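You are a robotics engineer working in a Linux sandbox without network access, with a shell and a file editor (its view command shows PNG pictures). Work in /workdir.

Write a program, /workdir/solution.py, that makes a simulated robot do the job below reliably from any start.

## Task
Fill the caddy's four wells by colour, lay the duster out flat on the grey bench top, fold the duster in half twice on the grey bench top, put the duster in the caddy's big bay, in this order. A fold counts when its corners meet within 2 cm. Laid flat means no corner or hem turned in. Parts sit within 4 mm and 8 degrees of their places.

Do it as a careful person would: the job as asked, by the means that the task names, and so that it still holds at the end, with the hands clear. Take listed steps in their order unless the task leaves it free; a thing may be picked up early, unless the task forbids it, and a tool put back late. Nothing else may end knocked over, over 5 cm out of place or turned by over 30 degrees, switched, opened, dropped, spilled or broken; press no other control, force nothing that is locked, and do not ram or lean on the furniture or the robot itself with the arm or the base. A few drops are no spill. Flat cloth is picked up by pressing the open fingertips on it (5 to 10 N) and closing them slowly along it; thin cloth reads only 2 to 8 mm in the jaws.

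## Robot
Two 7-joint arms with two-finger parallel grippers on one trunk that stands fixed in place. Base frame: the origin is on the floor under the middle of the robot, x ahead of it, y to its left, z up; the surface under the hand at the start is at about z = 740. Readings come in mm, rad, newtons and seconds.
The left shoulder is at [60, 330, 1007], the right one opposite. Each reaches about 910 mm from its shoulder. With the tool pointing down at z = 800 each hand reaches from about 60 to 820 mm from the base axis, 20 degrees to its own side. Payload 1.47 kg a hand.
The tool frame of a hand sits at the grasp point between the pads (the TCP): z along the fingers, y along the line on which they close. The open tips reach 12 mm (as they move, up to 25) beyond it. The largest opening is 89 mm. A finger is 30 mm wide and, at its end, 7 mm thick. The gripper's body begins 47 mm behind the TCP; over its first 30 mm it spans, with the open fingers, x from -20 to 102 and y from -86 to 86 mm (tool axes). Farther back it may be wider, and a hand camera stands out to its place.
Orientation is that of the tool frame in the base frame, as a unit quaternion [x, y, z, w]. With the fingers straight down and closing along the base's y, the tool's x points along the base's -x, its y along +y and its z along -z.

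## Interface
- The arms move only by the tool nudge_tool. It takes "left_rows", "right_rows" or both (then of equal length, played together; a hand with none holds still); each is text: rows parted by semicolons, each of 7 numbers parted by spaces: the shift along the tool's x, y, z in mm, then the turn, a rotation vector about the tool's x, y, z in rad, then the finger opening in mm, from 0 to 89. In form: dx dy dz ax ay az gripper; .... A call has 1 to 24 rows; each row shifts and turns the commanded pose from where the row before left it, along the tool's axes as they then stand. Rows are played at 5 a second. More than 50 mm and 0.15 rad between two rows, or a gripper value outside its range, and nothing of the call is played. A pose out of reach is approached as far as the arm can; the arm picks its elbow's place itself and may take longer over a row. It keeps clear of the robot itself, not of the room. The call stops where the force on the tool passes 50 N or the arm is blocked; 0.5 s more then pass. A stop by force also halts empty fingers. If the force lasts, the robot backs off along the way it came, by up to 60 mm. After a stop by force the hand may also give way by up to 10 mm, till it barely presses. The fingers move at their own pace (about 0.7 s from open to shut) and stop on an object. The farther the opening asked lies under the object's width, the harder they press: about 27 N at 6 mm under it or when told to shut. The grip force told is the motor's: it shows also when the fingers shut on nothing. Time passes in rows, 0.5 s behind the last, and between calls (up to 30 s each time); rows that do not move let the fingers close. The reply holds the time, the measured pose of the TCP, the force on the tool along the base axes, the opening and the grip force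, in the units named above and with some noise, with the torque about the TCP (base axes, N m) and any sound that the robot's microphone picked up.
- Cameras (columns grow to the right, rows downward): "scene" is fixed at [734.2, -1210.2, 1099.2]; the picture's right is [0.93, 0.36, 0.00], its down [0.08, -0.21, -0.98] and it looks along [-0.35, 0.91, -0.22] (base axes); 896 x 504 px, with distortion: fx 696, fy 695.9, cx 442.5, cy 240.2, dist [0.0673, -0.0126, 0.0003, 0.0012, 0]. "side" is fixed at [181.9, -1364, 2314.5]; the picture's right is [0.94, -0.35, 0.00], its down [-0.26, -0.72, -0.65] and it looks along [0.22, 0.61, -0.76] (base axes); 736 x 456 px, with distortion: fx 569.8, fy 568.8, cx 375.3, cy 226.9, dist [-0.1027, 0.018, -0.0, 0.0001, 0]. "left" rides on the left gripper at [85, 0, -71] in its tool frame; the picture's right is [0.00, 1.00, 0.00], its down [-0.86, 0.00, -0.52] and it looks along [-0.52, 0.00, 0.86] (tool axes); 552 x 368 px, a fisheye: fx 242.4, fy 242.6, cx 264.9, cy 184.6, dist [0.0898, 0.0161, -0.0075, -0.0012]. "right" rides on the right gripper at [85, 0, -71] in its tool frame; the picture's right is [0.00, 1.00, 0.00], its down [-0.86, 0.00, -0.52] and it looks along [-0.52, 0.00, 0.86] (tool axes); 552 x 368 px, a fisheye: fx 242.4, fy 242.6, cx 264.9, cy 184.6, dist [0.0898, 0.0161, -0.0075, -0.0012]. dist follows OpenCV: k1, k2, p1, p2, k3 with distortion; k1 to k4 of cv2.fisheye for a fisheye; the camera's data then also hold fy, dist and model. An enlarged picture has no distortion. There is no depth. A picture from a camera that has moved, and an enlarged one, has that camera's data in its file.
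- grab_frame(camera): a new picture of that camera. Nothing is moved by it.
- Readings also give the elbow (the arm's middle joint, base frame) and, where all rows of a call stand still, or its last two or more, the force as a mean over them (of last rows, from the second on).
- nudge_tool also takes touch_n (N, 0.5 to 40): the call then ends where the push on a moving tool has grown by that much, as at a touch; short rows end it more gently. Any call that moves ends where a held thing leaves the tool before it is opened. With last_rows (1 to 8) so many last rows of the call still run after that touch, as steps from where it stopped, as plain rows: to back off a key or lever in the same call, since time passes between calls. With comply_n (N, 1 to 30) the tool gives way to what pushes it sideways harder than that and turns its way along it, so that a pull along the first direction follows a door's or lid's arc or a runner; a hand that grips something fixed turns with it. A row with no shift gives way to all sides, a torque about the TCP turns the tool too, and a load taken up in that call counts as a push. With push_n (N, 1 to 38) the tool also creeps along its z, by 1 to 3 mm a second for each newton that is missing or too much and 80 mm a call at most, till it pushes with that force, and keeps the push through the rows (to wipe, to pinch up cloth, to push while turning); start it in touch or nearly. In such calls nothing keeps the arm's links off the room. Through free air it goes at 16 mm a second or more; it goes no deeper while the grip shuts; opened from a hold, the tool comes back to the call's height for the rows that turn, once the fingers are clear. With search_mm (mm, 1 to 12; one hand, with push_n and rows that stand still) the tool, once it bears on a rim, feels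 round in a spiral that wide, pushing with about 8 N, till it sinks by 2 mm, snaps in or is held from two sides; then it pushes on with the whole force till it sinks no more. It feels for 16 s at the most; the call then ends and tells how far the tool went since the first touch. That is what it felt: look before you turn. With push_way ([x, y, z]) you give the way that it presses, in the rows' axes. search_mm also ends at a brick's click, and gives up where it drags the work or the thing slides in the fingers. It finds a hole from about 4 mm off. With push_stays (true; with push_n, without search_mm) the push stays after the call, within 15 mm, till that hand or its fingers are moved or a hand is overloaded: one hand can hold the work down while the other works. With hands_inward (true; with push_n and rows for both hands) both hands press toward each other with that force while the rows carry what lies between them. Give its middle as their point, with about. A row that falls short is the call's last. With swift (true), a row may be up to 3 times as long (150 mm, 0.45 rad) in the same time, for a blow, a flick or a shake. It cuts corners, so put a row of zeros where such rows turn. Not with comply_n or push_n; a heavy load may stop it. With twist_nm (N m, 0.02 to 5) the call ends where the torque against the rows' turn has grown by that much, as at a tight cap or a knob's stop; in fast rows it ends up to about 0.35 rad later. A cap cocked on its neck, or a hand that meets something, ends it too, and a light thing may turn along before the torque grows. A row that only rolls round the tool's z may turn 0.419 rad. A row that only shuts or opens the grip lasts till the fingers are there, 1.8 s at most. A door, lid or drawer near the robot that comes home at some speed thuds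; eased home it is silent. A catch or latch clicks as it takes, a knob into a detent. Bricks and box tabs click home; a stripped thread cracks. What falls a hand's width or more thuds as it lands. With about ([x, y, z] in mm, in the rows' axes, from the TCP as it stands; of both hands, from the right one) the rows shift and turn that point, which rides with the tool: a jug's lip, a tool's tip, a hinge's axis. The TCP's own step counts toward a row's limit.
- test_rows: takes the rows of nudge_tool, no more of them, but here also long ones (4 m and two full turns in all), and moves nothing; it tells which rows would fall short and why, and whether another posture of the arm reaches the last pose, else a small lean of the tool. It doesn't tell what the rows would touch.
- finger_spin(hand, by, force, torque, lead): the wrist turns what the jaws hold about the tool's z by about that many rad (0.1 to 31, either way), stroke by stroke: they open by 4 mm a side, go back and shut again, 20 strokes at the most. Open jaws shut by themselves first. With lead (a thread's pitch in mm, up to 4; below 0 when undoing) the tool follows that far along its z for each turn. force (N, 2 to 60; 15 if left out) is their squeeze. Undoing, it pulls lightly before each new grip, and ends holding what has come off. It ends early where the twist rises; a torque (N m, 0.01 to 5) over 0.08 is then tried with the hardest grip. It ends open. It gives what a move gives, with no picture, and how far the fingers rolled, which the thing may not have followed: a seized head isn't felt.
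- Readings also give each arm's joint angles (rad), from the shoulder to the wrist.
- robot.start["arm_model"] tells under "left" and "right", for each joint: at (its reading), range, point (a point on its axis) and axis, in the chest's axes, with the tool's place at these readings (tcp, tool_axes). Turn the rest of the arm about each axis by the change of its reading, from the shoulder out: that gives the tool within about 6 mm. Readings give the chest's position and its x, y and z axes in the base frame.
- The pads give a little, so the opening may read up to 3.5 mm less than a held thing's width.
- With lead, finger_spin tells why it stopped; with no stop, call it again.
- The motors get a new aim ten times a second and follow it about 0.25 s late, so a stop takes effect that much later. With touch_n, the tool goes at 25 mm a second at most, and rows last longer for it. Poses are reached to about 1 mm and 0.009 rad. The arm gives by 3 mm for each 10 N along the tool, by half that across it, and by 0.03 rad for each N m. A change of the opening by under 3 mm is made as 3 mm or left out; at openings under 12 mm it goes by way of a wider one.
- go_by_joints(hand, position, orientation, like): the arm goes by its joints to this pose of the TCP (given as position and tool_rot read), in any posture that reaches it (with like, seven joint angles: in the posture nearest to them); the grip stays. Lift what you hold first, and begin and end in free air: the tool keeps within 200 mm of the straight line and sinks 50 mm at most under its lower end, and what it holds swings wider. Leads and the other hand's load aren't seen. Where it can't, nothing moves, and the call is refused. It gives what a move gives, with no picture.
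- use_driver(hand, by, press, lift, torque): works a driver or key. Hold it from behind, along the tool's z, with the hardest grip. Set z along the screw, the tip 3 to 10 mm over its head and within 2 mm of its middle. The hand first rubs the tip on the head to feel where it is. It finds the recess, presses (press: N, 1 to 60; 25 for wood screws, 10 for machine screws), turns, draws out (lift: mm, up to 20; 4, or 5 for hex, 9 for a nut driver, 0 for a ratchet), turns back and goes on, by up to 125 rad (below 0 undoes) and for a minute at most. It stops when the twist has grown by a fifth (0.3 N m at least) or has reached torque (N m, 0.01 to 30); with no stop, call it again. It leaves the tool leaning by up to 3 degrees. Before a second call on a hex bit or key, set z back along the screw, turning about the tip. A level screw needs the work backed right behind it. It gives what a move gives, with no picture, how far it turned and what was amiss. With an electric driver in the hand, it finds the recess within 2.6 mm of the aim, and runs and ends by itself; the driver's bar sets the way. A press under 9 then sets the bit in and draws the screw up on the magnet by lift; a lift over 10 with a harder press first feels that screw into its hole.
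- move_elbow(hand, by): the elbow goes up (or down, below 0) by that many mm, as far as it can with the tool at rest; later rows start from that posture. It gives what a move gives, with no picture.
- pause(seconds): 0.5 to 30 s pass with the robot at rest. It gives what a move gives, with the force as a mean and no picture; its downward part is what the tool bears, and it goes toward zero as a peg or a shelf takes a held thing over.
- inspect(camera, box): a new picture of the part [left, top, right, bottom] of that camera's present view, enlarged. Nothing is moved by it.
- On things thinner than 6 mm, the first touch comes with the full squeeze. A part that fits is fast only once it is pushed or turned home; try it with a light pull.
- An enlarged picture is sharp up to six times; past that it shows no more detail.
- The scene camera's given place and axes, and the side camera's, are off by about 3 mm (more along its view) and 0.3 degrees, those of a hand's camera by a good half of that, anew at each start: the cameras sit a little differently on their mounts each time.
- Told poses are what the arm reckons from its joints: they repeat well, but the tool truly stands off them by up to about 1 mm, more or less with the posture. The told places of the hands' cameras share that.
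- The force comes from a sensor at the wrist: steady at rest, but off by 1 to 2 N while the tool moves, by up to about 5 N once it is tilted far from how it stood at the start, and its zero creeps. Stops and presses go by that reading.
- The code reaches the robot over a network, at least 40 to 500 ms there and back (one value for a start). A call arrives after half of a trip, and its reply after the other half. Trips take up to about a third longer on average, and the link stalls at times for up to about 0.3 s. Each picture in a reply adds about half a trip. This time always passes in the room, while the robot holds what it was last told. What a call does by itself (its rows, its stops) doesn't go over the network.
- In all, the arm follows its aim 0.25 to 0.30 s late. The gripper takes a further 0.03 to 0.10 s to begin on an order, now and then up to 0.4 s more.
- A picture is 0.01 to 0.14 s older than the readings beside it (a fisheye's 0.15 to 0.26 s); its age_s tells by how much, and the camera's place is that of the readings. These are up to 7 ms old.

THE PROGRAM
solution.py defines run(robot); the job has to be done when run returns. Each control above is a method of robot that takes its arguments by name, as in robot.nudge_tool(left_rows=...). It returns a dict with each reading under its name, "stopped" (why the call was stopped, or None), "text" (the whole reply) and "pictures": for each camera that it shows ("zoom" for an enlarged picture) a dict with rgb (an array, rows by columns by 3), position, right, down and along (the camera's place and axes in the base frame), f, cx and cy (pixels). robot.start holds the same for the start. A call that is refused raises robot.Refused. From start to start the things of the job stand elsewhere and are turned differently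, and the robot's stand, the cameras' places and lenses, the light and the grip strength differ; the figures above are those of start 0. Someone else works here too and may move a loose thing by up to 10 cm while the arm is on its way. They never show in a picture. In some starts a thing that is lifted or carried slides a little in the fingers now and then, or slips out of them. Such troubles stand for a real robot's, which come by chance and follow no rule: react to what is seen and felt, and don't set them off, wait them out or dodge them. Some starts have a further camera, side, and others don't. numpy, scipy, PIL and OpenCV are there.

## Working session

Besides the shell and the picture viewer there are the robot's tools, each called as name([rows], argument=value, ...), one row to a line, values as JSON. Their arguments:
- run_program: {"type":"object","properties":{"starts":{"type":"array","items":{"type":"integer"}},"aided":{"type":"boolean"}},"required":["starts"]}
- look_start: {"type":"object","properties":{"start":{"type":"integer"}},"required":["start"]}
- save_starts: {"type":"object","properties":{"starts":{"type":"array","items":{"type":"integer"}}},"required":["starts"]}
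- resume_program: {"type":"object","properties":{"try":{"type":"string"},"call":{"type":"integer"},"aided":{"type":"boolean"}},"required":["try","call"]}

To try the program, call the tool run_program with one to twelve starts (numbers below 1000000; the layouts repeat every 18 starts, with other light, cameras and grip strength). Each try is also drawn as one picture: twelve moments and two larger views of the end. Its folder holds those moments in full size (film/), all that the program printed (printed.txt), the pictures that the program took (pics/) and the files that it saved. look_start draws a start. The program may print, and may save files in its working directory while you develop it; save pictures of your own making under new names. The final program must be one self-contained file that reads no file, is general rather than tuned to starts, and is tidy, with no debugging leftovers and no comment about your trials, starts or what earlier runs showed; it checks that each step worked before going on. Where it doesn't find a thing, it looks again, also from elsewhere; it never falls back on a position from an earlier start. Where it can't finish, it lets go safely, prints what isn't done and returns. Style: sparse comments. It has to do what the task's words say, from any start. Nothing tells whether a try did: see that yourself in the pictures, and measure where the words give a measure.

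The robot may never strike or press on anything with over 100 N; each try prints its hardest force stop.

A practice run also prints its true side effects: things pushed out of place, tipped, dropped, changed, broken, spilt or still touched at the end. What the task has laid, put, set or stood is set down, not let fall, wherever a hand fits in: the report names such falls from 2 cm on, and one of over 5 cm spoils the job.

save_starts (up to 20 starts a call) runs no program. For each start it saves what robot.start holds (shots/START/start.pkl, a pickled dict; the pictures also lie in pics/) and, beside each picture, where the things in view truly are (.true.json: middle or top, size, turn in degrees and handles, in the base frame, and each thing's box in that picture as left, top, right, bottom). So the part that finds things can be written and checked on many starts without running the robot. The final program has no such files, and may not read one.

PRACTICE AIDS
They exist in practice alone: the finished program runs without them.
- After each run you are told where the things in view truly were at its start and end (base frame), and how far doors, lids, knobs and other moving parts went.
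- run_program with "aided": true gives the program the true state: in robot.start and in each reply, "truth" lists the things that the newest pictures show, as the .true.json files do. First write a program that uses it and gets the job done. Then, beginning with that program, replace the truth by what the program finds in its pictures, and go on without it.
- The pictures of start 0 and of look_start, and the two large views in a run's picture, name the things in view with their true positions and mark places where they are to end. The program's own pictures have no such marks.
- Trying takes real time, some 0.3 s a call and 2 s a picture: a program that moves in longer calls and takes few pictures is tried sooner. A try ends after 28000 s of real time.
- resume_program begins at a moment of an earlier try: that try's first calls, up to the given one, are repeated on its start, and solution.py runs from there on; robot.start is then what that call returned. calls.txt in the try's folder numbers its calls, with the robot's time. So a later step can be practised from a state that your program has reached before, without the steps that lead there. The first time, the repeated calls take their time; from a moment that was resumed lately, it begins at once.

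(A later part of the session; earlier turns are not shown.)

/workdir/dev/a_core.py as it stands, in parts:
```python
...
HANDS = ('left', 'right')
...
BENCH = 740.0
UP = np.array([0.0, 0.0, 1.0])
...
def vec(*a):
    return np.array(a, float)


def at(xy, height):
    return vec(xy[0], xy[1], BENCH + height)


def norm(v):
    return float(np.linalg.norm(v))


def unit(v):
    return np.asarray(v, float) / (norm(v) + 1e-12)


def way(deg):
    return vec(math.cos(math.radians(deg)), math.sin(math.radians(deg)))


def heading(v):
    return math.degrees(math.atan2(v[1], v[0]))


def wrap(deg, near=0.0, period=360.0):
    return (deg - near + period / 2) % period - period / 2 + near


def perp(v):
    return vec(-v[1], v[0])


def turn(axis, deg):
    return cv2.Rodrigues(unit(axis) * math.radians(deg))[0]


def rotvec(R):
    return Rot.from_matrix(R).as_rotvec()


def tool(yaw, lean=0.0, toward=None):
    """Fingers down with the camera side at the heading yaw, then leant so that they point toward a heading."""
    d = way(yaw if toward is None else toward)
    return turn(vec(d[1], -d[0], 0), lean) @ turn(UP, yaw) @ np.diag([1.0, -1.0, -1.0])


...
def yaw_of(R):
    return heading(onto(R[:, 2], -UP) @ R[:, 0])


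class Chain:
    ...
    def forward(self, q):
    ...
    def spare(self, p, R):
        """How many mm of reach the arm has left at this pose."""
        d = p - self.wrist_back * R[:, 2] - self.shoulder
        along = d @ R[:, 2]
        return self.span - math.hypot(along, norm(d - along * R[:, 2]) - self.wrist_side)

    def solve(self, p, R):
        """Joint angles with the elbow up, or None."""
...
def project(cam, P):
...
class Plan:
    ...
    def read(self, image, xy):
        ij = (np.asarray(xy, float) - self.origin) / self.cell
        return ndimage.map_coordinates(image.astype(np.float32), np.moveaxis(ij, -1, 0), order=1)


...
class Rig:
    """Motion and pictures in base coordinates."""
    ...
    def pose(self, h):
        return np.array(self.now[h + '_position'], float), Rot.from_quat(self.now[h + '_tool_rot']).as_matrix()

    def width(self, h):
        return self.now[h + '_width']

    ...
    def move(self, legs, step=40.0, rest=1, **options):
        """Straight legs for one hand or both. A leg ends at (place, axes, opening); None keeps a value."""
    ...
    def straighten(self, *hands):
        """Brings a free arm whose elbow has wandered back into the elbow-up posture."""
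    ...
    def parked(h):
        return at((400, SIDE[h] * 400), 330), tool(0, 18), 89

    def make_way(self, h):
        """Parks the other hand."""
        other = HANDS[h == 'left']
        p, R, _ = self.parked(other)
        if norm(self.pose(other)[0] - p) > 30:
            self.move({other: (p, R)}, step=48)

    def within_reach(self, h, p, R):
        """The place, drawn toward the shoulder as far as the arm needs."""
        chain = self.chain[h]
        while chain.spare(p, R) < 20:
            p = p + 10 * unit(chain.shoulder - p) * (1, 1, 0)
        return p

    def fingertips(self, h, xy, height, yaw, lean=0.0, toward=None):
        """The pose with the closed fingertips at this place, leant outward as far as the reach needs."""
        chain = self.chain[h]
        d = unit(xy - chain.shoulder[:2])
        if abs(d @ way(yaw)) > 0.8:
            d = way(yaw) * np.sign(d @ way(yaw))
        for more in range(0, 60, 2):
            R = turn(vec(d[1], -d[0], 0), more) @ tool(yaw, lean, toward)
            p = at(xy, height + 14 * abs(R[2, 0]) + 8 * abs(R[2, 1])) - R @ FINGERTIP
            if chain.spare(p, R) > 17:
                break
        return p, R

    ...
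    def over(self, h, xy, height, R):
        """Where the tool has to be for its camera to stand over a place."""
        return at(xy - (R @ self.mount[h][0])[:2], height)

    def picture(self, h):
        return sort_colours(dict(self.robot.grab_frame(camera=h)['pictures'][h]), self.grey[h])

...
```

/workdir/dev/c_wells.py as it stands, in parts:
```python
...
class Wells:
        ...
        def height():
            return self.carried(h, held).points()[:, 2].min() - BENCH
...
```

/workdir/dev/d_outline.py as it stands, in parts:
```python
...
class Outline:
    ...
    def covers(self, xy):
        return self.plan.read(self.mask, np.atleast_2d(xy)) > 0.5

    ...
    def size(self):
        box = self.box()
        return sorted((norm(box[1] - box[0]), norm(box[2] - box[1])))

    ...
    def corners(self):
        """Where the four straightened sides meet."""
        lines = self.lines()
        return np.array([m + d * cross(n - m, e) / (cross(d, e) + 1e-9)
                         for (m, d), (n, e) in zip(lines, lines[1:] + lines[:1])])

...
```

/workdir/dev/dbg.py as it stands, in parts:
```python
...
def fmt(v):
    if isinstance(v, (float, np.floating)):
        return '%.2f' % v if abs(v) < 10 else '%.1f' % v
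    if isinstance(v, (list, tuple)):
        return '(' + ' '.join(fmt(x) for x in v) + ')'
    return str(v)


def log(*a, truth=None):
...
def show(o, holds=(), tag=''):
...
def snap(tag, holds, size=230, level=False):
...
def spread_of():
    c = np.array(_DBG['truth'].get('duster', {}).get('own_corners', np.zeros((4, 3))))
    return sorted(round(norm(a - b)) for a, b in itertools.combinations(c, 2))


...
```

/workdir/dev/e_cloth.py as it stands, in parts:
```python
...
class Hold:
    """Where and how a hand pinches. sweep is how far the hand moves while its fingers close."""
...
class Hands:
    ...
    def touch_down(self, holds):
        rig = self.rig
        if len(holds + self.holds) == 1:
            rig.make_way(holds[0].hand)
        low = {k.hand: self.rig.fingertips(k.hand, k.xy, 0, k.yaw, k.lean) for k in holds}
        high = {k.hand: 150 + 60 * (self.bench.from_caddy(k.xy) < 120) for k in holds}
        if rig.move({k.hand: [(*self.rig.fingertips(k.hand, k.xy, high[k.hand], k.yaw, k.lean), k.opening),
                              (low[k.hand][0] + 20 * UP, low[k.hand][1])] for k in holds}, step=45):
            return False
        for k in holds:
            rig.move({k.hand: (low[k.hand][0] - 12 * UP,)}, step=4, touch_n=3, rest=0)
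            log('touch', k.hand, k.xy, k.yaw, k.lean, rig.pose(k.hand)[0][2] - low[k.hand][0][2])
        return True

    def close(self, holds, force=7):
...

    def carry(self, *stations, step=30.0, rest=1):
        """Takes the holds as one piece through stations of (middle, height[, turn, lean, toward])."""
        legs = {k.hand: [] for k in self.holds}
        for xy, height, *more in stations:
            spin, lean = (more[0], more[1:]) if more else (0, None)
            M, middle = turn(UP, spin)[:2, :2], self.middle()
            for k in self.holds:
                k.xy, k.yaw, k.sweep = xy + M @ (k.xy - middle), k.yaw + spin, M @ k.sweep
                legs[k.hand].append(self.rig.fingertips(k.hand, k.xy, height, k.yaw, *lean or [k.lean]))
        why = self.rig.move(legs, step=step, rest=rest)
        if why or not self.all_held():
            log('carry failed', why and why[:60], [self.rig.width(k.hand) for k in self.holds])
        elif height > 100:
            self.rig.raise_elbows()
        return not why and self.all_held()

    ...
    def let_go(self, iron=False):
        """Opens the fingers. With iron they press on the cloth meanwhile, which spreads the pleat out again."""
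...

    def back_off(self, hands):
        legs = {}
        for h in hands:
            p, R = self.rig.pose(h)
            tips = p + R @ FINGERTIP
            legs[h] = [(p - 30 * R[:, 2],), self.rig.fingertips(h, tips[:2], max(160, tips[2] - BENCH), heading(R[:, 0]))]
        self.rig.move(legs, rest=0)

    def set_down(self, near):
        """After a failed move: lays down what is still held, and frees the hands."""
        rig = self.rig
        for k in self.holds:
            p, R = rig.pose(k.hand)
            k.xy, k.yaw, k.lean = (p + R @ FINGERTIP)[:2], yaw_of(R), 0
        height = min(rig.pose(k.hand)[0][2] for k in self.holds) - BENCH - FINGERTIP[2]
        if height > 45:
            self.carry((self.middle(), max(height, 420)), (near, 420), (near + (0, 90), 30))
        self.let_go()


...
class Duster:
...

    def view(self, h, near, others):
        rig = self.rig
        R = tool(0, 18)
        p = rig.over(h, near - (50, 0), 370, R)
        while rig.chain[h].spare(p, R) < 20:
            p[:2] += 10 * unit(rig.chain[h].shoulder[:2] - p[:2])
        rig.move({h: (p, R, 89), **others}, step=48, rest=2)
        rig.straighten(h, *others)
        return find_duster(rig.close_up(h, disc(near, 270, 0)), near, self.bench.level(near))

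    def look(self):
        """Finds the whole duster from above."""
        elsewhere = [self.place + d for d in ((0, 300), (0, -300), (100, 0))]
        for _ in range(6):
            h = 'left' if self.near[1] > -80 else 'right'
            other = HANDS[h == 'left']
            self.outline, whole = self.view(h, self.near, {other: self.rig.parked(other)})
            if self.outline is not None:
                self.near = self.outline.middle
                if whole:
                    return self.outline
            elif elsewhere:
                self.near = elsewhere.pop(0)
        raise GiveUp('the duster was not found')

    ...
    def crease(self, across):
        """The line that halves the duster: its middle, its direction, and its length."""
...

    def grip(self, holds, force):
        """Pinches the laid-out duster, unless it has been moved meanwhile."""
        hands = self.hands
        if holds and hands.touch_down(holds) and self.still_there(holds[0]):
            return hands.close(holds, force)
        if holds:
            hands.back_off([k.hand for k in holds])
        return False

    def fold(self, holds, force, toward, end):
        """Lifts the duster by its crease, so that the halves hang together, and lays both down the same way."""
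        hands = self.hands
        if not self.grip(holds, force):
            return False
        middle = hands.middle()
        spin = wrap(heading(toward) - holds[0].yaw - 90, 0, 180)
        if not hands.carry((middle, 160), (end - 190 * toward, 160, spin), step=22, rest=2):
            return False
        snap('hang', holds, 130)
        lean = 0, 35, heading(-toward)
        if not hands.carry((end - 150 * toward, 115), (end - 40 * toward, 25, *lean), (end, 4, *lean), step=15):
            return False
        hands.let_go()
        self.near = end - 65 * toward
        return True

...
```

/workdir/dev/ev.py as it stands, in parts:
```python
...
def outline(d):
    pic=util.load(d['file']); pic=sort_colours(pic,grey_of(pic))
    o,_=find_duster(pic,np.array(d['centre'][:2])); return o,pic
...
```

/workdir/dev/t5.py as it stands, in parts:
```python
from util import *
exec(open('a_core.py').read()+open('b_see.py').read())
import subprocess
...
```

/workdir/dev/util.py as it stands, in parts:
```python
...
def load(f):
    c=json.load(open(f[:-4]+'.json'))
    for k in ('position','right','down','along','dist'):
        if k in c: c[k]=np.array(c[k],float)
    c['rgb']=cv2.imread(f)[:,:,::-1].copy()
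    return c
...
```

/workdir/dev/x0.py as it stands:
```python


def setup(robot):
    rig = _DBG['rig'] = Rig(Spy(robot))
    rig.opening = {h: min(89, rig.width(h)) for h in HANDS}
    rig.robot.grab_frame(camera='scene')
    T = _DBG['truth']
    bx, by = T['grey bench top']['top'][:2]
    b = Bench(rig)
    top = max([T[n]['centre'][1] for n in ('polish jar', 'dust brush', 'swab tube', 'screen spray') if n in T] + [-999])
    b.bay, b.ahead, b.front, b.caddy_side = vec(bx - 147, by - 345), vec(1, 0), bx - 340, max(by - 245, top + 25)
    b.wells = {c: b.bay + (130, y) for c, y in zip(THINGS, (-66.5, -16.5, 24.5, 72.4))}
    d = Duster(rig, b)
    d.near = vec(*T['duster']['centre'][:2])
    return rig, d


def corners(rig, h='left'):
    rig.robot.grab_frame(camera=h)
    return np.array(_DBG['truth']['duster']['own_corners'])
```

View /workdir/v/a.png

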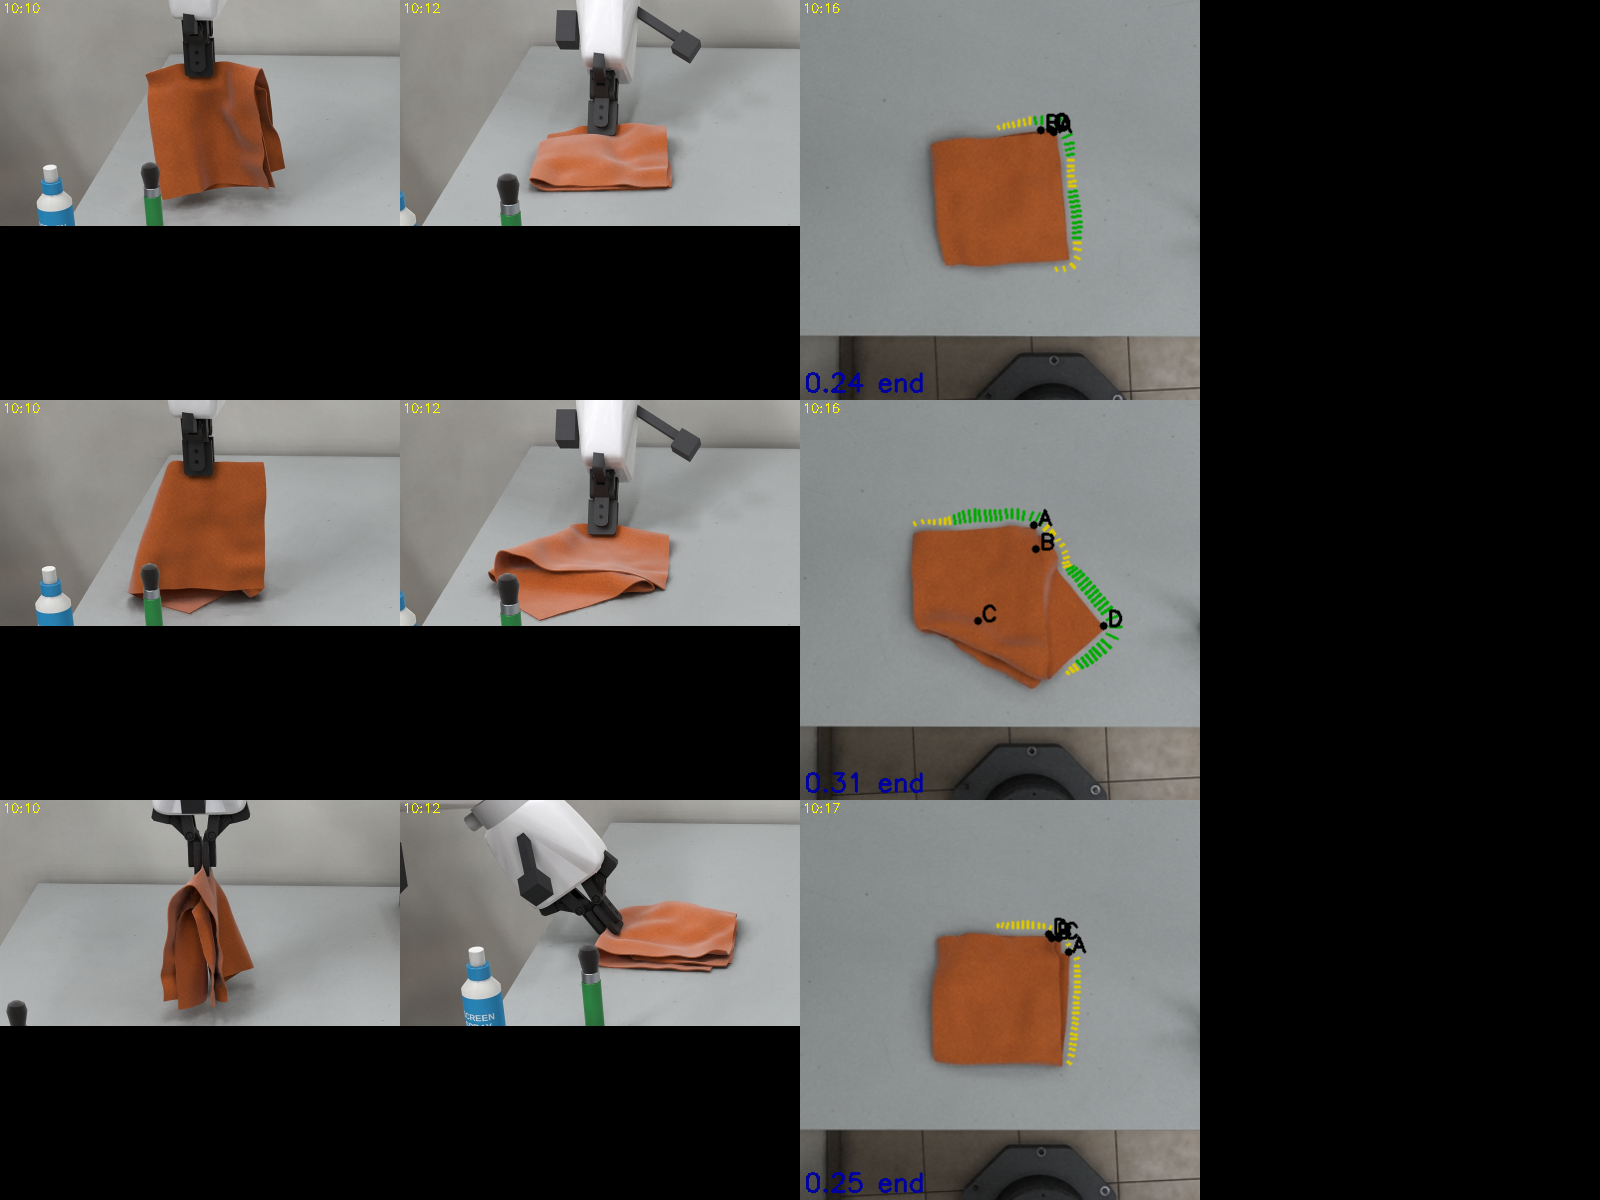

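```bash
cd /workdir; cut -c1-200 runs/020_start10/printed.txt; grep -h -A4 ">> fold_first" runs/01[59]_*/log.txt | grep -h "pinched" | cut -c1-60 | head -30; sed -n 105,120p dev/b_see.py; sed -n 128,145p dev/c_wells.py
```

```text
44 14 0 w 4.0 z [ 3. 13.  1.  1.] closed [ 17. -18. -17.  16.] ironed [6. 1. 0. 5.]
44 24 -45 w 6.4 z [ 3. 13.  1.  1.] closed [ 15. -16. -15.  14.] ironed [-2. -8. -7. -3.]
30 14 45 w 7.7 z [ 3. 13.  1.  1.] closed [5. 3. 2. 5.] ironed [11.  6.  7.  6.]
44 3.5 -90 w 2.4 z [ 3. 14.  1.  1.] closed [-8. -1. -1. -2.] ironed [-3.  0. -1. -3.]
56 20 90 w 10.8 z [ 3. 13.  1.  1.] closed [  4. -11. -12.   4.] ironed [4. 4. 2. 5.]
30 7 0 w 3.3 z [ 3. 14.  1.  1.] closed [  7. -14. -13.   7.] ironed [-2. -4. -3. -2.]
44 7 -45 w 11.7 z [ 3. 14.  1.  1.] closed [13. -9. -9. 14.] ironed [2. 0. 0. 2.]


def finger_mask(pic):
    """The gripper's own black parts: dark patches that run into the picture's border."""
    if 'fingers' not in pic:
        labels, _ = ndimage.label(pic['masks']['dark'])
        edge = np.unique(np.r_[labels[-1], labels[:, 0], labels[:, -1]])
        pic['fingers'] = np.isin(labels, edge[edge > 0])
    return pic['fingers']


def blobs(mask, least):
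    n, labels, stats, middles = cv2.connectedComponentsWithStats(mask.astype(np.uint8))
    return [(labels == i, middles[i]) for i in 1 + np.argsort(-stats[1:, 4])[:8] if stats[i, 4] >= least]




# ---------------------------------------------------------------- filling the wells

def gripper_points(opening):
    w = opening / 2
    half = [(x, y, z) for x in range(-15, 16, 5) for y, z in ((w, 24), (w + 7, 24), (w + 13, 11), (w, 0), (w + 13, -5))]
    half += [(x, y, z) for x in (-12, 12) for y, z in ((w + 20, -20), (w + 36, -38), (w + 52, -52))]
    half += [(x, y, -47) for x in (-20, 0, 20) for y in (0, 18, 36, 55)]
    half += [(x, y, z) for x in (-38, 38) for y in (0, 25, 50) for z in (-80, -115, -150, -190)]
    half += [(-62, 17, -80), (-62, 17, -125), (100, 15, -75), (85, 15, -55)]
    return np.vstack([half, np.array(half) * (1, -1, 1)]).astype(float)


TRIES = 6


class Wells:
```

```bash
cd /workdir/dev; python3 - <<'EOF'
s=open('a_core.py').read()
def between(a,b,new):
    global s
    i=s.index(a); j=s.index(b,i)
    s=s[:i]+new+s[j:]
def rep(a,b):
    global s
    assert s.count(a)==1,(s.count(a),a)
    s=s.replace(a,b)
rep("def fingertips(self, h, xy, height, yaw, lean=0.0, toward=None):","def fingertips(self, h, xy, height, yaw, lean=0.0, tilt=np.eye(3)):")
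rep("more) @ tool(yaw, lean, toward)","more) @ tilt @ tool(yaw, lean)")
open('a_core.py','w').write(s)
s=open('e_cloth.py').read()
between("    def carry(self, *stations","        why = self.rig.move(legs, step=step","""    def carry(self, *stations, step=30.0, rest=1):
        \"\"\"Takes the holds as one piece through stations of (middle, height[, turn[, tilt]]).\"\"\"
        legs = {k.hand: [] for k in self.holds}
        for xy, height, *more in stations:
            spin = more.pop(0) if more else 0
            M, middle = turn(UP, spin)[:2, :2], self.middle()
            for k in self.holds:
                k.xy, k.yaw, k.sweep = xy + M @ (k.xy - middle), k.yaw + spin, M @ k.sweep
                legs[k.hand].append(self.rig.fingertips(k.hand, k.xy, height, k.yaw, k.lean, *more))
""")
rep("lean = 0, 35, heading(-toward)","lean = 0, turn(np.r_[perp(toward), 0], 35)")
rep("    def grip(self, holds, force):",'''    def drawn_in(self, hold):
        """By how much a pinch has shortened the duster, lower layers and all."""
        steps = np.arange(-200, 200)[:, None]
        line = hold.xy + steps * way(hold.yaw + 90)
        pic = self.rig.picture(hold.hand)
        uv = project(pic, np.c_[line, np.full(len(line), BENCH + 2)])
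        seen = ndimage.map_coordinates(pic['masks']['orange'], uv.T[::-1], order=0)
        return np.ptp(steps[self.outline.covers(line)]) - np.ptp(steps[seen]) if seen.any() else 0

    def grip(self, holds, force):''')
open('e_cloth.py','w').write(s)
EOF
grep -n "fingertips(" c_wells.py e_cloth.py | cut -c1-170
cat > x3.py <<'EOF'


def run(robot):
    n = int(open('/tmp/variant').read()); open('/tmp/variant', 'w').write(str(n + 1))
    rig, d = setup(robot)
    hands = d.hands
    o = d.look()
    middle, along, length = d.crease(vec(0, 1))
    along = along * np.sign(along[0])
    opening, force, toward = [(44, 12, vec(0, 1)), (44, 12, vec(-1, 0)), (40, 8, vec(-1, 0))][n]
    holds = [Hold('left', middle + (length / 2 - 19) * along, heading(along), -8, opening, 0),
             Hold('right', middle - (length / 2 - 19) * along, heading(along) - 180, -22, opening, 0)]
    log('start', middle, o.size(), truth='duster')
    hands.touch_down(holds)
    log([rig.now[h + '_joint angles'] for h in HANDS])
    hands.close(holds, force)
    log('closed', d.drawn_in(holds[0]), d.drawn_in(holds[1]), corners(rig).tolist())
    end = vec(middle[0], 170) if toward[1] else vec(500, 90)
    spin = 0 if toward[1] else 90 - heading(along)
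    hands.carry((middle, 160), (end - 190 * toward, 160, spin), step=22, rest=2)
    snap('hang', holds, 130)
    lean = 0, turn(np.r_[perp(toward), 0], 35)
    hands.carry((end - 150 * toward, 115), (end - 40 * toward, 25, *lean), (end, 4, *lean), step=15)
    snap('laid', holds, 130)
    hands.let_go()
    d.near = end - 65 * toward
    o = d.look()
    show(o, [], 'end')
    log('end', o.size(), spread_of(), truth='duster')
EOF
echo 0 > /tmp/variant; ./mk.sh a_core.py dbg.py b_see.py c_wells.py d_outline.py e_cloth.py x0.py x3.py; python3 lint.py
cat > t13.py <<'EOF'
exec(open('/workdir/solution.py').read())
import pickle
class R: pass
r=R(); r.start=pickle.load(open('/workdir/shots/0/start.pkl','rb'))
rig=Rig(r)
print(turn(np.r_[perp(vec(0,1)),0],35)@tool(0)[:,2], tool(0,35,-90)[:,2])
def sh(tag,h,p,Rm):
    q=rig.chain[h].solve(p,Rm)
    print(tag,h,np.round(p),np.round(Rm[:,2],2).tolist(),None if q is None else (fmt(q.tolist()),np.round(rig.chain[h].forward(q)[2][3])),round(rig.chain[h].spare(p,Rm)))
for x in (525,595):
  for y in (-20,90,170):
    sh('far','left',*rig.fingertips('left',vec(x+56,y),0 if y>0 else 160,0,-8))
    sh('near','right',*rig.fingertips('right',vec(x-56,y),0 if y>0 else 160,180,-22))
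sh('park','right',*rig.parked('right')[:2])
sh('side','right',*rig.fingertips('right',vec(600,30),160,-90,-22))
EOF
python3 t13.py
```

```text
c_wells.py:436:            p, R = rig.fingertips(h, thing.xy + offset * aside[:2], top, yaw)
e_cloth.py:49:            bones = [self.rig.chain[k.hand].bones(*self.rig.fingertips(k.hand, k.xy, 0, k.yaw, k.lean)) for k in holds]
e_cloth.py:59:        low = {k.hand: self.rig.fingertips(k.hand, k.xy, 0, k.yaw, k.lean) for k in holds}
e_cloth.py:61:        if rig.move({k.hand: [(*self.rig.fingertips(k.hand, k.xy, high[k.hand], k.yaw, k.lean), k.opening),
e_cloth.py:105:                legs[k.hand].append(self.rig.fingertips(k.hand, k.xy, height, k.yaw, k.lean, *more))
e_cloth.py:144:            legs[h] = [(p - 30 * R[:, 2],), self.rig.fingertips(h, tips[:2], max(160, tips[2] - BENCH), heading(R[:, 0]))]
e_cloth.py:270:        why = rig.move({k.hand: rig.fingertips(k.hand, k.xy, 360, k.yaw, k.lean) for k in hands.holds}, step=35)
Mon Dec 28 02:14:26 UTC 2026
never used Wells
never used locate_front
never used fill
never used put_away
[ 0.  -0.6 -0.8] [ 0.  -0.6 -0.8]
far left [585. -20. 928.] [-0.14, 0.0, -0.99] ('(0.56 0.72 -0.00 1.11 0.08 1.43 0.55)', array([ 257.,  206., 1193.])) 40
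near right [459. -20. 929.] [0.37, -0.0, -0.93] ('(0.73 -0.01 -0.00 2.26 -0.43 0.64 -2.09)', array([  98., -296., 1300.])) 263
far left [585.  90. 768.] [-0.14, 0.0, -0.99] ('(0.41 0.70 0.00 1.62 0.07 0.95 0.37)', array([ 270.,  239., 1198.])) 116
near right [459.  90. 769.] [0.37, -0.0, -0.93] ('(0.89 0.54 -0.04 1.99 -0.67 0.44 -1.69)', array([ 185., -179., 1231.])) 202
far left [585. 170. 768.] [-0.14, 0.0, -0.99] ('(0.28 0.62 0.00 1.76 0.05 0.90 0.25)', array([ 264.,  271., 1215.])) 143
near right [459. 170. 769.] [0.37, -0.0, -0.93] ('(0.99 0.71 -0.03 1.70 -0.55 0.58 -1.73)', array([ 188., -139., 1195.])) 136
far left [650. -20. 926.] [0.03, 0.0, -1.0] ('(0.55 0.83 -0.01 0.95 -0.01 1.33 0.54)', array([ 275.,  200., 1166.])) 25
near right [529. -20. 929.] [0.37, -0.0, -0.93] ('(0.64 0.16 0.00 2.07 -0.39 0.64 -2.22)', array([ 139., -271., 1288.])) 214
far left [655.  90. 768.] [-0.14, 0.0, -0.99] ('(0.37 0.93 0.00 1.20 0.05 1.14 0.34)', array([ 309.,  234., 1139.])) 51
near right [529.  90. 769.] [0.37, -0.0, -0.93] ('(0.80 0.66 -0.03 1.80 -0.57 0.47 -1.88)', array([ 215., -173., 1206.])) 157
far left [655. 170. 768.] [-0.14, 0.0, -0.99] ('(0.25 0.83 0.00 1.38 0.04 1.07 0.23)', array([ 305.,  267., 1165.])) 75
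near right [529. 170. 769.] [0.37, -0.0, -0.93] ('(0.89 0.83 -0.02 1.49 -0.48 0.63 -1.89)', array([ 219., -134., 1165.])) 96
park right [ 400. -400. 1070.] [0.31, 0.0, -0.95] ('(-0.24 -0.71 -0.00 2.45 0.08 1.10 -0.27)', array([ -86., -294., 1264.])) 309
side right [600.  20. 929.] [-0.0, 0.37, -0.93] ('(0.47 0.49 0.01 1.56 0.42 0.95 1.83)', array([ 225., -246., 1240.])) 107
```

```bash
cd /workdir/dev; python3 - <<'EOF'
s=open('a_core.py').read()
def between(a,b,new):
    global s
    i=s.index(a); j=s.index(b,i)
    s=s[:i]+new+s[j:]
def rep(a,b):
    global s
    assert s.count(a)==1,(s.count(a),a)
    s=s.replace(a,b)
between("    def make_way(self, h):","    def within_reach",'''    def legs_to(self, h, p, R, opening=None):
        """Two legs to a pose, which turn the hand the way round that its wrist can go."""
        (q, Q), shoulder = self.pose(h), self.chain[h].shoulder
        spin = wrap(yaw_of(R), heading(p - shoulder)) - wrap(yaw_of(Q), heading(q - shoulder))
        halfway = turn(UP, spin / 2) @ Q
        halfway = halfway @ cv2.Rodrigues(rotvec(halfway.T @ turn(UP, -spin / 2) @ R) / 2)[0]
        return [((p + q) / 2, halfway, opening), (p, R)]

    def park(self, h):
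        if norm(self.pose(h)[0] - self.parked(h)[0]) > 30:
            self.move({h: self.legs_to(h, *self.parked(h)[:2])}, step=48, rest=0)

    def part_hands(self):
        """Where one hand stands behind the other, parks the nearer one."""
        left, right = (self.pose(h)[0] for h in HANDS)
        if left[1] - right[1] < 130:
            self.park(HANDS[int(right[0] < left[0])])

    def make_way(self, h):
        """Parks the other hand."""
        self.park(HANDS[h == 'left'])

''')
open('a_core.py','w').write(s)
s=open('e_cloth.py').read()
between("        if rig.move({k.hand: [(*self.rig.fingertips(k.hand, k.xy, high[k.hand]","        for k in holds:\n            rig.move({k.hand: (low",'''        if rig.move({k.hand: rig.legs_to(k.hand, *rig.fingertips(k.hand, k.xy, high[k.hand], k.yaw, k.lean), k.opening)
                     + [(low[k.hand][0] + 20 * UP, low[k.hand][1])] for k in holds}, step=45):
            return False
''')
between("    def back_off(self, hands):","    def set_down(self, near):",'''    def back_off(self, hands):
        rig, legs = self.rig, {}
        for h in hands:
            p, R = rig.pose(h)
            clear = p - 60 * R[:, 2]
            legs[h] = [(p - 30 * R[:, 2],), (rig.within_reach(h, at(clear, max(clear[2] - BENCH, 185)), R),)]
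        rig.move(legs, rest=0)
        rig.part_hands()

''')
rep('''    def view(self, h, near, others):
        rig = self.rig
        R = tool(0, 18)
        p = rig.over(h, near - (50, 0), 370, R)
        while rig.chain[h].spare(p, R) < 20:
            p[:2] += 10 * unit(rig.chain[h].shoulder[:2] - p[:2])
        rig.move({h: (p, R, 89), **others}, step=48, rest=2)
        rig.straighten(h, *others)
''','''    def view(self, near):
        rig, R = self.rig, tool(0, 18)
        h, other = HANDS if near[1] > -80 else HANDS[::-1]
        p = rig.within_reach(h, rig.over(h, near - (50, 0), 370, R), R)
        rig.move({h: rig.legs_to(h, p, R, 89), other: rig.legs_to(other, *rig.parked(other))}, step=48, rest=2)
        rig.straighten(*HANDS)
''')
rep('''            h = 'left' if self.near[1] > -80 else 'right'
            other = HANDS[h == 'left']
            self.outline, whole = self.view(h, self.near, {other: self.rig.parked(other)})
''','''            self.outline, whole = self.view(self.near)
''')
open('e_cloth.py','w').write(s)
s=open('x3.py').read()
rep("[(44, 12, vec(0, 1)), (44, 12, vec(-1, 0)), (40, 8, vec(-1, 0))]","[(44, 12, vec(0, 1)), (38, 8, vec(0, 1))]")
rep("heading(along) - 180","heading(along) + 180")
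open('x3.py','w').write(s)
EOF
echo 0 > /tmp/variant; ./mk.sh a_core.py dbg.py b_see.py c_wells.py d_outline.py e_cloth.py x0.py x3.py; python3 lint.py
```

```text
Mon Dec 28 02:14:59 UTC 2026
never used Wells
never used locate_front
never used fill
never used put_away
```

resume_program(try="015_start10", call=51, aided=true)

```text
start 10: the program ran to its end; ended at 193 s after 25 calls; force stops 0; side effects: none; picture: runs/027_start10/film.png
truly, at the start (base frame, mm): screen spray middle [465.0, -185.0, 800.0], turned 169.0 degrees; swab tube middle [502.0, -354.0, 789.0], turned -119.0 degrees; dust brush middle [549.0, -124.0, 790.0], turned -59.0 degrees; polish jar middle [514.0, -554.0, 768.0], turned -10.0 degrees; duster middle [594.0, 250.0, 761.0], its own corners [[607.0, 351.0, 741.0], [644.0, 279.0, 748.0], [522.0, 130.0, 741.0], [567.0, 310.0, 741.0]], 25% lying open; grey bench top top [785.0, -30.0, 740.0], turned -90.0 degrees; caddy's big bay top [638.0, -375.0, 744.0], turned -90.0 degrees
truly, at the end (base frame, mm): screen spray middle [465.0, -185.0, 800.0], turned 169.0 degrees; swab tube middle [502.0, -354.0, 789.0], turned -119.0 degrees; dust brush middle [549.0, -124.0, 790.0], turned -59.0 degrees; polish jar middle [514.0, -554.0, 768.0], turned -10.0 degrees; duster middle [568.0, 99.0, 749.0], its own corners [[660.0, 41.0, 741.0], [647.0, 44.0, 741.0], [553.0, 89.0, 741.0], [563.0, -10.0, 741.0]], 31% lying open; grey bench top top [785.0, -30.0, 740.0], turned -90.0 degrees; caddy's big bay top [638.0, -375.0, 744.0], turned -90.0 degrees; cleaning caddy middle [670.0, -375.0, 755.0], turned -90.0 degrees
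```

resume_program(try="015_start10", call=51, aided=true)

```text
start 10: the program ran to its end; ended at 197 s after 25 calls; force stops 0; side effects: none; picture: runs/028_start10/film.png
truly, at the start (base frame, mm): screen spray middle [465.0, -185.0, 800.0], turned 169.0 degrees; swab tube middle [502.0, -354.0, 789.0], turned -119.0 degrees; dust brush middle [549.0, -124.0, 790.0], turned -59.0 degrees; polish jar middle [514.0, -554.0, 768.0], turned -10.0 degrees; duster middle [594.0, 250.0, 761.0], its own corners [[607.0, 351.0, 741.0], [644.0, 279.0, 748.0], [522.0, 130.0, 741.0], [567.0, 310.0, 741.0]], 25% lying open; grey bench top top [785.0, -30.0, 740.0], turned -90.0 degrees; caddy's big bay top [638.0, -375.0, 744.0], turned -90.0 degrees
truly, at the end (base frame, mm): screen spray middle [465.0, -185.0, 800.0], turned 169.0 degrees; swab tube middle [502.0, -354.0, 789.0], turned -119.0 degrees; dust brush middle [549.0, -124.0, 790.0], turned -59.0 degrees; polish jar middle [514.0, -554.0, 768.0], turned -10.0 degrees; duster middle [576.0, 101.0, 748.0], its own corners [[661.0, 40.0, 741.0], [651.0, 45.0, 741.0], [594.0, 22.0, 741.0], [610.0, 8.0, 744.0]], 30% lying open; grey bench top top [785.0, -30.0, 740.0], turned -90.0 degrees; caddy's big bay top [638.0, -375.0, 744.0], turned -90.0 degrees; cleaning caddy middle [670.0, -375.0, 755.0], turned -90.0 degrees
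```

```bash
cd /workdir; for r in 027 028; do cut -c1-220 runs/${r}_start10/log.txt; done; python3 dev/rows.py 400 3 'xxx' runs/02[78]_start10
```

```text
[3 151s 9w] start [585.2 126.6] (148.5 298.5) | TRUE 660,-19,743 656,272,753 655,277,741 660,-16,741 0.53
[6 161s 23w] touch left [639.  126.3] -0.35 -8 0.70
[7 163s 30w] touch right [531.4 126.9] 179.6 -22 0.05
[7 163s 30w] ((0.51 0.86 -0.27 1.36 0.28 1.09 0.17) (0.50 0.78 0.42 1.64 -0.96 0.70 -1.64))
[8 171s 78w] pinched (5.90 4.80)
[11 171s 86w] closed 38 32 ((663.0 -1.00 743.0) (665.0 254.0 753.0) (664.0 260.0 741.0) (662.0 -1.00 741.0))
[14 176s 122w] hang | TRUE 655,-27,760 650,-1,761 563,33,741 582,-49,741 0.13
[16 181s 159w] laid | TRUE 659,40,741 647,44,741 553,89,741 562,-8,741 0.29
[22 192s 180w] >> end
[22 192s 180w] end (178.6 193.1) (13 100 100 104 110 117) | TRUE 660,41,741 647,44,741 553,89,741 563,-10,741 0.31
[3 151s 10w] start [585.3 126.5] (148.5 299.0) | TRUE 660,-19,743 656,272,753 655,277,741 660,-16,741 0.53
[6 160s 23w] touch left [639.1 126.1] -0.42 -8 1.40
[7 162s 31w] touch right [531.5 126.9] 179.6 -22 0.35
[7 162s 31w] ((0.51 0.86 -0.27 1.36 0.28 1.10 0.17) (0.50 0.78 0.42 1.64 -0.95 0.70 -1.64))
[8 176s 106w] pinched (2.40 3.50)
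[11 176s 114w] closed 27 8 ((659.0 -2.00 742.0) (660.0 254.0 754.0) (656.0 266.0 741.0) (654.0 -10.0 741.0))
[14 180s 155w] hang | TRUE 656,-27,765 651,3,766 595,4,741 591,-9,741 0.09
[16 185s 198w] laid | TRUE 660,40,741 651,45,741 594,22,741 609,8,744 0.28
[22 197s 222w] >> end
[22 197s 222w] end (167.1 179.4) (11 21 55 60 61 69) | TRUE 661,40,741 651,45,741 594,22,741 610,8,744 0.3
```

View /workdir/v/a.png

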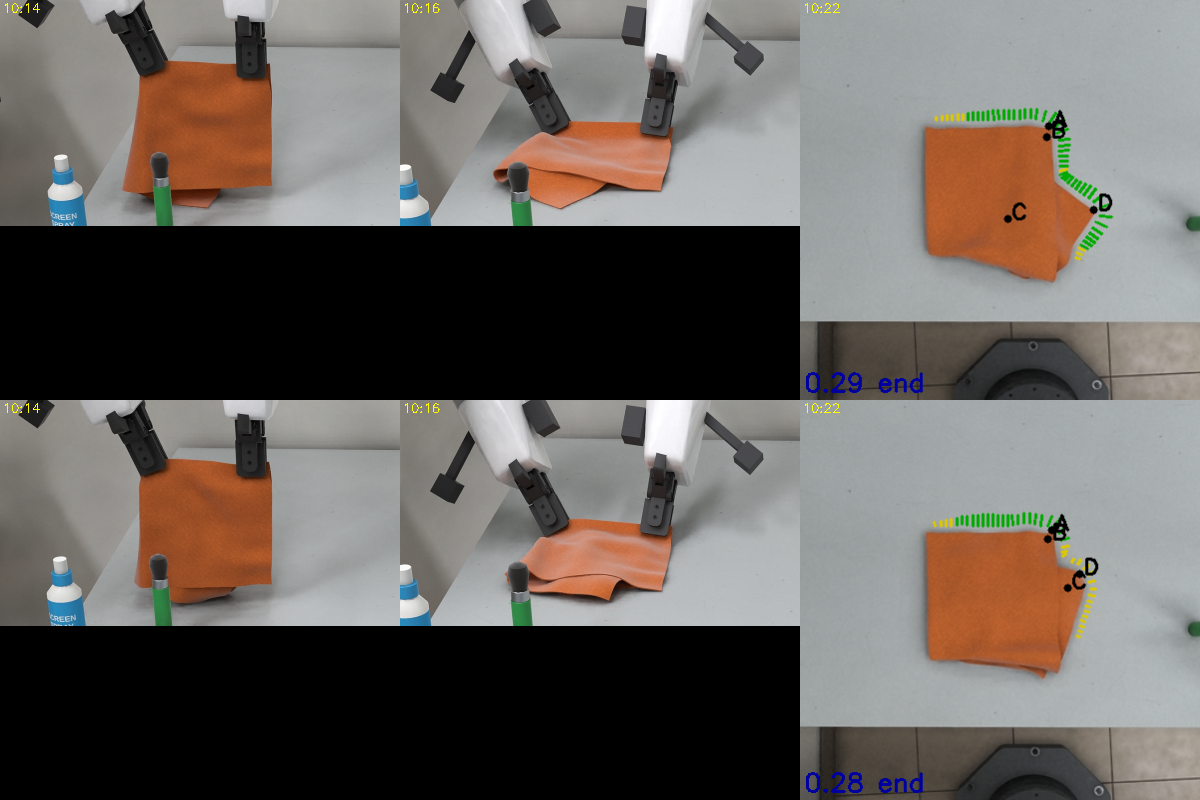

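```bash
cd /workdir/dev; cat > x3.py <<'EOF'


def run(robot):
    n = int(open('/tmp/variant').read()); open('/tmp/variant', 'w').write(str(n + 1))
    rig, d = setup(robot)
    hands = d.hands
    o = d.look()
    middle, along, length = d.crease(vec(0, 1))
    along = along * np.sign(along[0])
    lift, opening, force = [(22, 60, 9), (35, 60, 9), (22, 44, 9)][n]
    toward = vec(0, 1)
    far = Hold('left', middle + (length / 2 - 26) * along, heading(along), -8, opening, 0)
    near = Hold('right', middle - (length / 2 - 20) * along, heading(along) + 180, -22, 44, 0)
    log('start', middle, o.size(), truth='duster')
    rig.move({'left': (rig.pose('left')[0] + (60, 100, 0),)})
    hands.holds = [None]
    hands.touch_down([near])
    hands.holds = []
    hands.close([near], 9)
    hands.carry((near.xy, lift), step=10)
    snap('ridge', [near], 130)
    hands.touch_down([far])
    snap('ridge', [far], 130)
    hands.close([far], force)
    snap('shut', [far], 130)
    legs = {}
    middle = hands.middle()
    end = vec(middle[0], 170)
    lean = turn(np.r_[perp(toward), 0], 35)

    def go(stations, step, rest):
        rig.move({k.hand: [rig.fingertips(k.hand, xy + k.xy - middle, z, k.yaw, k.lean, T) if k is far else
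                           (lambda p, R: (p + T @ (0, 0, lift - 8), R))(*rig.fingertips(k.hand, xy + k.xy - middle, z, k.yaw, k.lean, T))
                           for xy, z, T in stations] for k in (far, near)}, step=step, rest=rest)
    I = np.eye(3)
    go([(middle, 145, I), (end - 180 * toward, 145, I)], 22, 2)
    log('jaws', rig.width('left'), rig.width('right'))
    snap('hang', [far, near], 130)
    go([(end - 145 * toward, 105, I), (end - 40 * toward, 25, lean), (end, 4, lean)], 15, 1)
    snap('laid', [far, near], 130)
    hands.let_go()
    d.near = end - 65 * toward
    o = d.look()
    show(o, [], 'end')
    log('end', o.size(), spread_of(), truth='duster')
EOF
echo 0 > /tmp/variant; ./mk.sh a_core.py dbg.py b_see.py c_wells.py d_outline.py e_cloth.py x0.py x3.py; python3 lint.py
```

```text
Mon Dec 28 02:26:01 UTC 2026
never used Wells
never used locate_front
never used fill
never used drawn_in
never used put_away
```

resume_program(try="015_start10", call=51, aided=true)

```text
start 10: the program ran to its end; ended at 209 s after 29 calls; force stops 0; side effects: none; picture: runs/029_start10/film.png
truly, at the start (base frame, mm): screen spray middle [465.0, -185.0, 800.0], turned 169.0 degrees; swab tube middle [502.0, -354.0, 789.0], turned -119.0 degrees; dust brush middle [549.0, -124.0, 790.0], turned -59.0 degrees; polish jar middle [514.0, -554.0, 768.0], turned -10.0 degrees; duster middle [594.0, 250.0, 761.0], its own corners [[607.0, 351.0, 741.0], [644.0, 279.0, 748.0], [522.0, 130.0, 741.0], [567.0, 310.0, 741.0]], 25% lying open; grey bench top top [785.0, -30.0, 740.0], turned -90.0 degrees; caddy's big bay top [638.0, -375.0, 744.0], turned -90.0 degrees
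truly, at the end (base frame, mm): screen spray middle [465.0, -185.0, 800.0], turned 169.0 degrees; swab tube middle [502.0, -354.0, 789.0], turned -119.0 degrees; dust brush middle [549.0, -124.0, 790.0], turned -59.0 degrees; polish jar middle [514.0, -554.0, 768.0], turned -10.0 degrees; duster middle [588.0, 119.0, 744.0], its own corners [[664.0, 54.0, 746.0], [658.0, 63.0, 741.0], [648.0, 38.0, 741.0], [662.0, 51.0, 745.0]], 27% lying open; grey bench top top [785.0, -30.0, 740.0], turned -90.0 degrees; caddy's big bay top [638.0, -375.0, 744.0], turned -90.0 degrees; cleaning caddy middle [670.0, -375.0, 755.0], turned -90.0 degrees
```

resume_program(try="015_start10", call=51, aided=true)

```text
start 10: the program ran to its end; ended at 203 s after 29 calls; force stops 0; side effects: none; picture: runs/030_start10/film.png
truly, at the start (base frame, mm): screen spray middle [465.0, -185.0, 800.0], turned 169.0 degrees; swab tube middle [502.0, -354.0, 789.0], turned -119.0 degrees; dust brush middle [549.0, -124.0, 790.0], turned -59.0 degrees; polish jar middle [514.0, -554.0, 768.0], turned -10.0 degrees; duster middle [594.0, 250.0, 761.0], its own corners [[607.0, 351.0, 741.0], [644.0, 279.0, 748.0], [522.0, 130.0, 741.0], [567.0, 310.0, 741.0]], 25% lying open; grey bench top top [785.0, -30.0, 740.0], turned -90.0 degrees; caddy's big bay top [638.0, -375.0, 744.0], turned -90.0 degrees
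truly, at the end (base frame, mm): screen spray middle [465.0, -185.0, 800.0], turned 169.0 degrees; swab tube middle [502.0, -354.0, 789.0], turned -119.0 degrees; dust brush middle [549.0, -124.0, 790.0], turned -59.0 degrees; polish jar middle [514.0, -554.0, 768.0], turned -10.0 degrees; duster middle [577.0, 128.0, 745.0], its own corners [[647.0, 54.0, 746.0], [643.0, 68.0, 741.0], [629.0, 45.0, 741.0], [641.0, 48.0, 744.0]], 27% lying open; grey bench top top [785.0, -30.0, 740.0], turned -90.0 degrees; caddy's big bay top [638.0, -375.0, 744.0], turned -90.0 degrees; cleaning caddy middle [670.0, -375.0, 755.0], turned -90.0 degrees
```

```bash
cd /workdir; for r in 029 030; do cut -c1-220 runs/${r}_start10/log.txt; done; python3 dev/rows.py 330 6 'xxx' runs/029_start10 runs/030_start10
```

```text
[3 151s 11w] start [585.3 126.4] (148.5 299.0) | TRUE 660,-19,743 656,272,753 655,277,741 660,-16,741 0.53
[7 161s 24w] touch right [532.5 126.9] 179.5 -22 -0.25
[8 171s 68w] pinched (4.00)
[11 172s 79w] ridge | TRUE 647,-19,743 633,266,753 632,271,741 648,-17,741 0.48
[13 178s 102w] touch left [632.1 126.1] -0.45 -8 -1.70
[14 178s 103w] ridge | TRUE 647,-19,743 632,265,753 631,270,741 648,-17,741 0.48
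[15 187s 144w] pinched (4.40)
[16 187s 146w] shut | TRUE 669,11,743 656,239,753 654,250,741 669,12,741 0.43
[17 192s 164w] jaws 4.40 4.00
[18 192s 166w] hang | TRUE 653,-24,764 643,0,764 637,-19,747 650,-22,760 0.07
[20 196s 198w] laid | TRUE 665,54,745 658,64,741 648,39,741 663,52,744 0.26
[26 209s 225w] >> end
[26 209s 225w] end (154.4 159.0) (4 12 13 20 23 27) | TRUE 664,54,746 658,63,741 648,38,741 662,51,745 0.27
[3 151s 10w] start [585.3 126.6] (148.1 298.0) | TRUE 660,-19,743 656,272,753 655,277,741 660,-16,741 0.53
[7 161s 24w] touch right [532.5 126.9] 179.7 -22 0.05
[8 169s 64w] pinched (3.50)
[11 171s 79w] ridge | TRUE 644,-13,743 632,260,753 631,266,741 645,-11,741 0.46
[13 176s 117w] touch left [632.1 126.3] -0.34 -8 -1.80
[14 176s 119w] ridge | TRUE 644,-12,743 631,260,753 630,265,741 644,-10,741 0.46
[15 182s 159w] pinched (11.7)
[16 182s 162w] shut | TRUE 663,11,743 648,237,753 645,247,741 662,12,741 0.42
[17 187s 205w] jaws 4.40 2.90
[18 187s 207w] hang | TRUE 631,-15,766 627,12,772 615,-4,756 627,-8,760 0.07
[20 192s 250w] laid | TRUE 648,55,746 643,69,741 630,46,741 642,49,744 0.25
[26 203s 270w] >> end
[26 203s 270w] end (153.4 156.6) (9 13 15 20 21 27) | TRUE 647,54,746 643,68,741 629,45,741 641,48,744 0.27
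```

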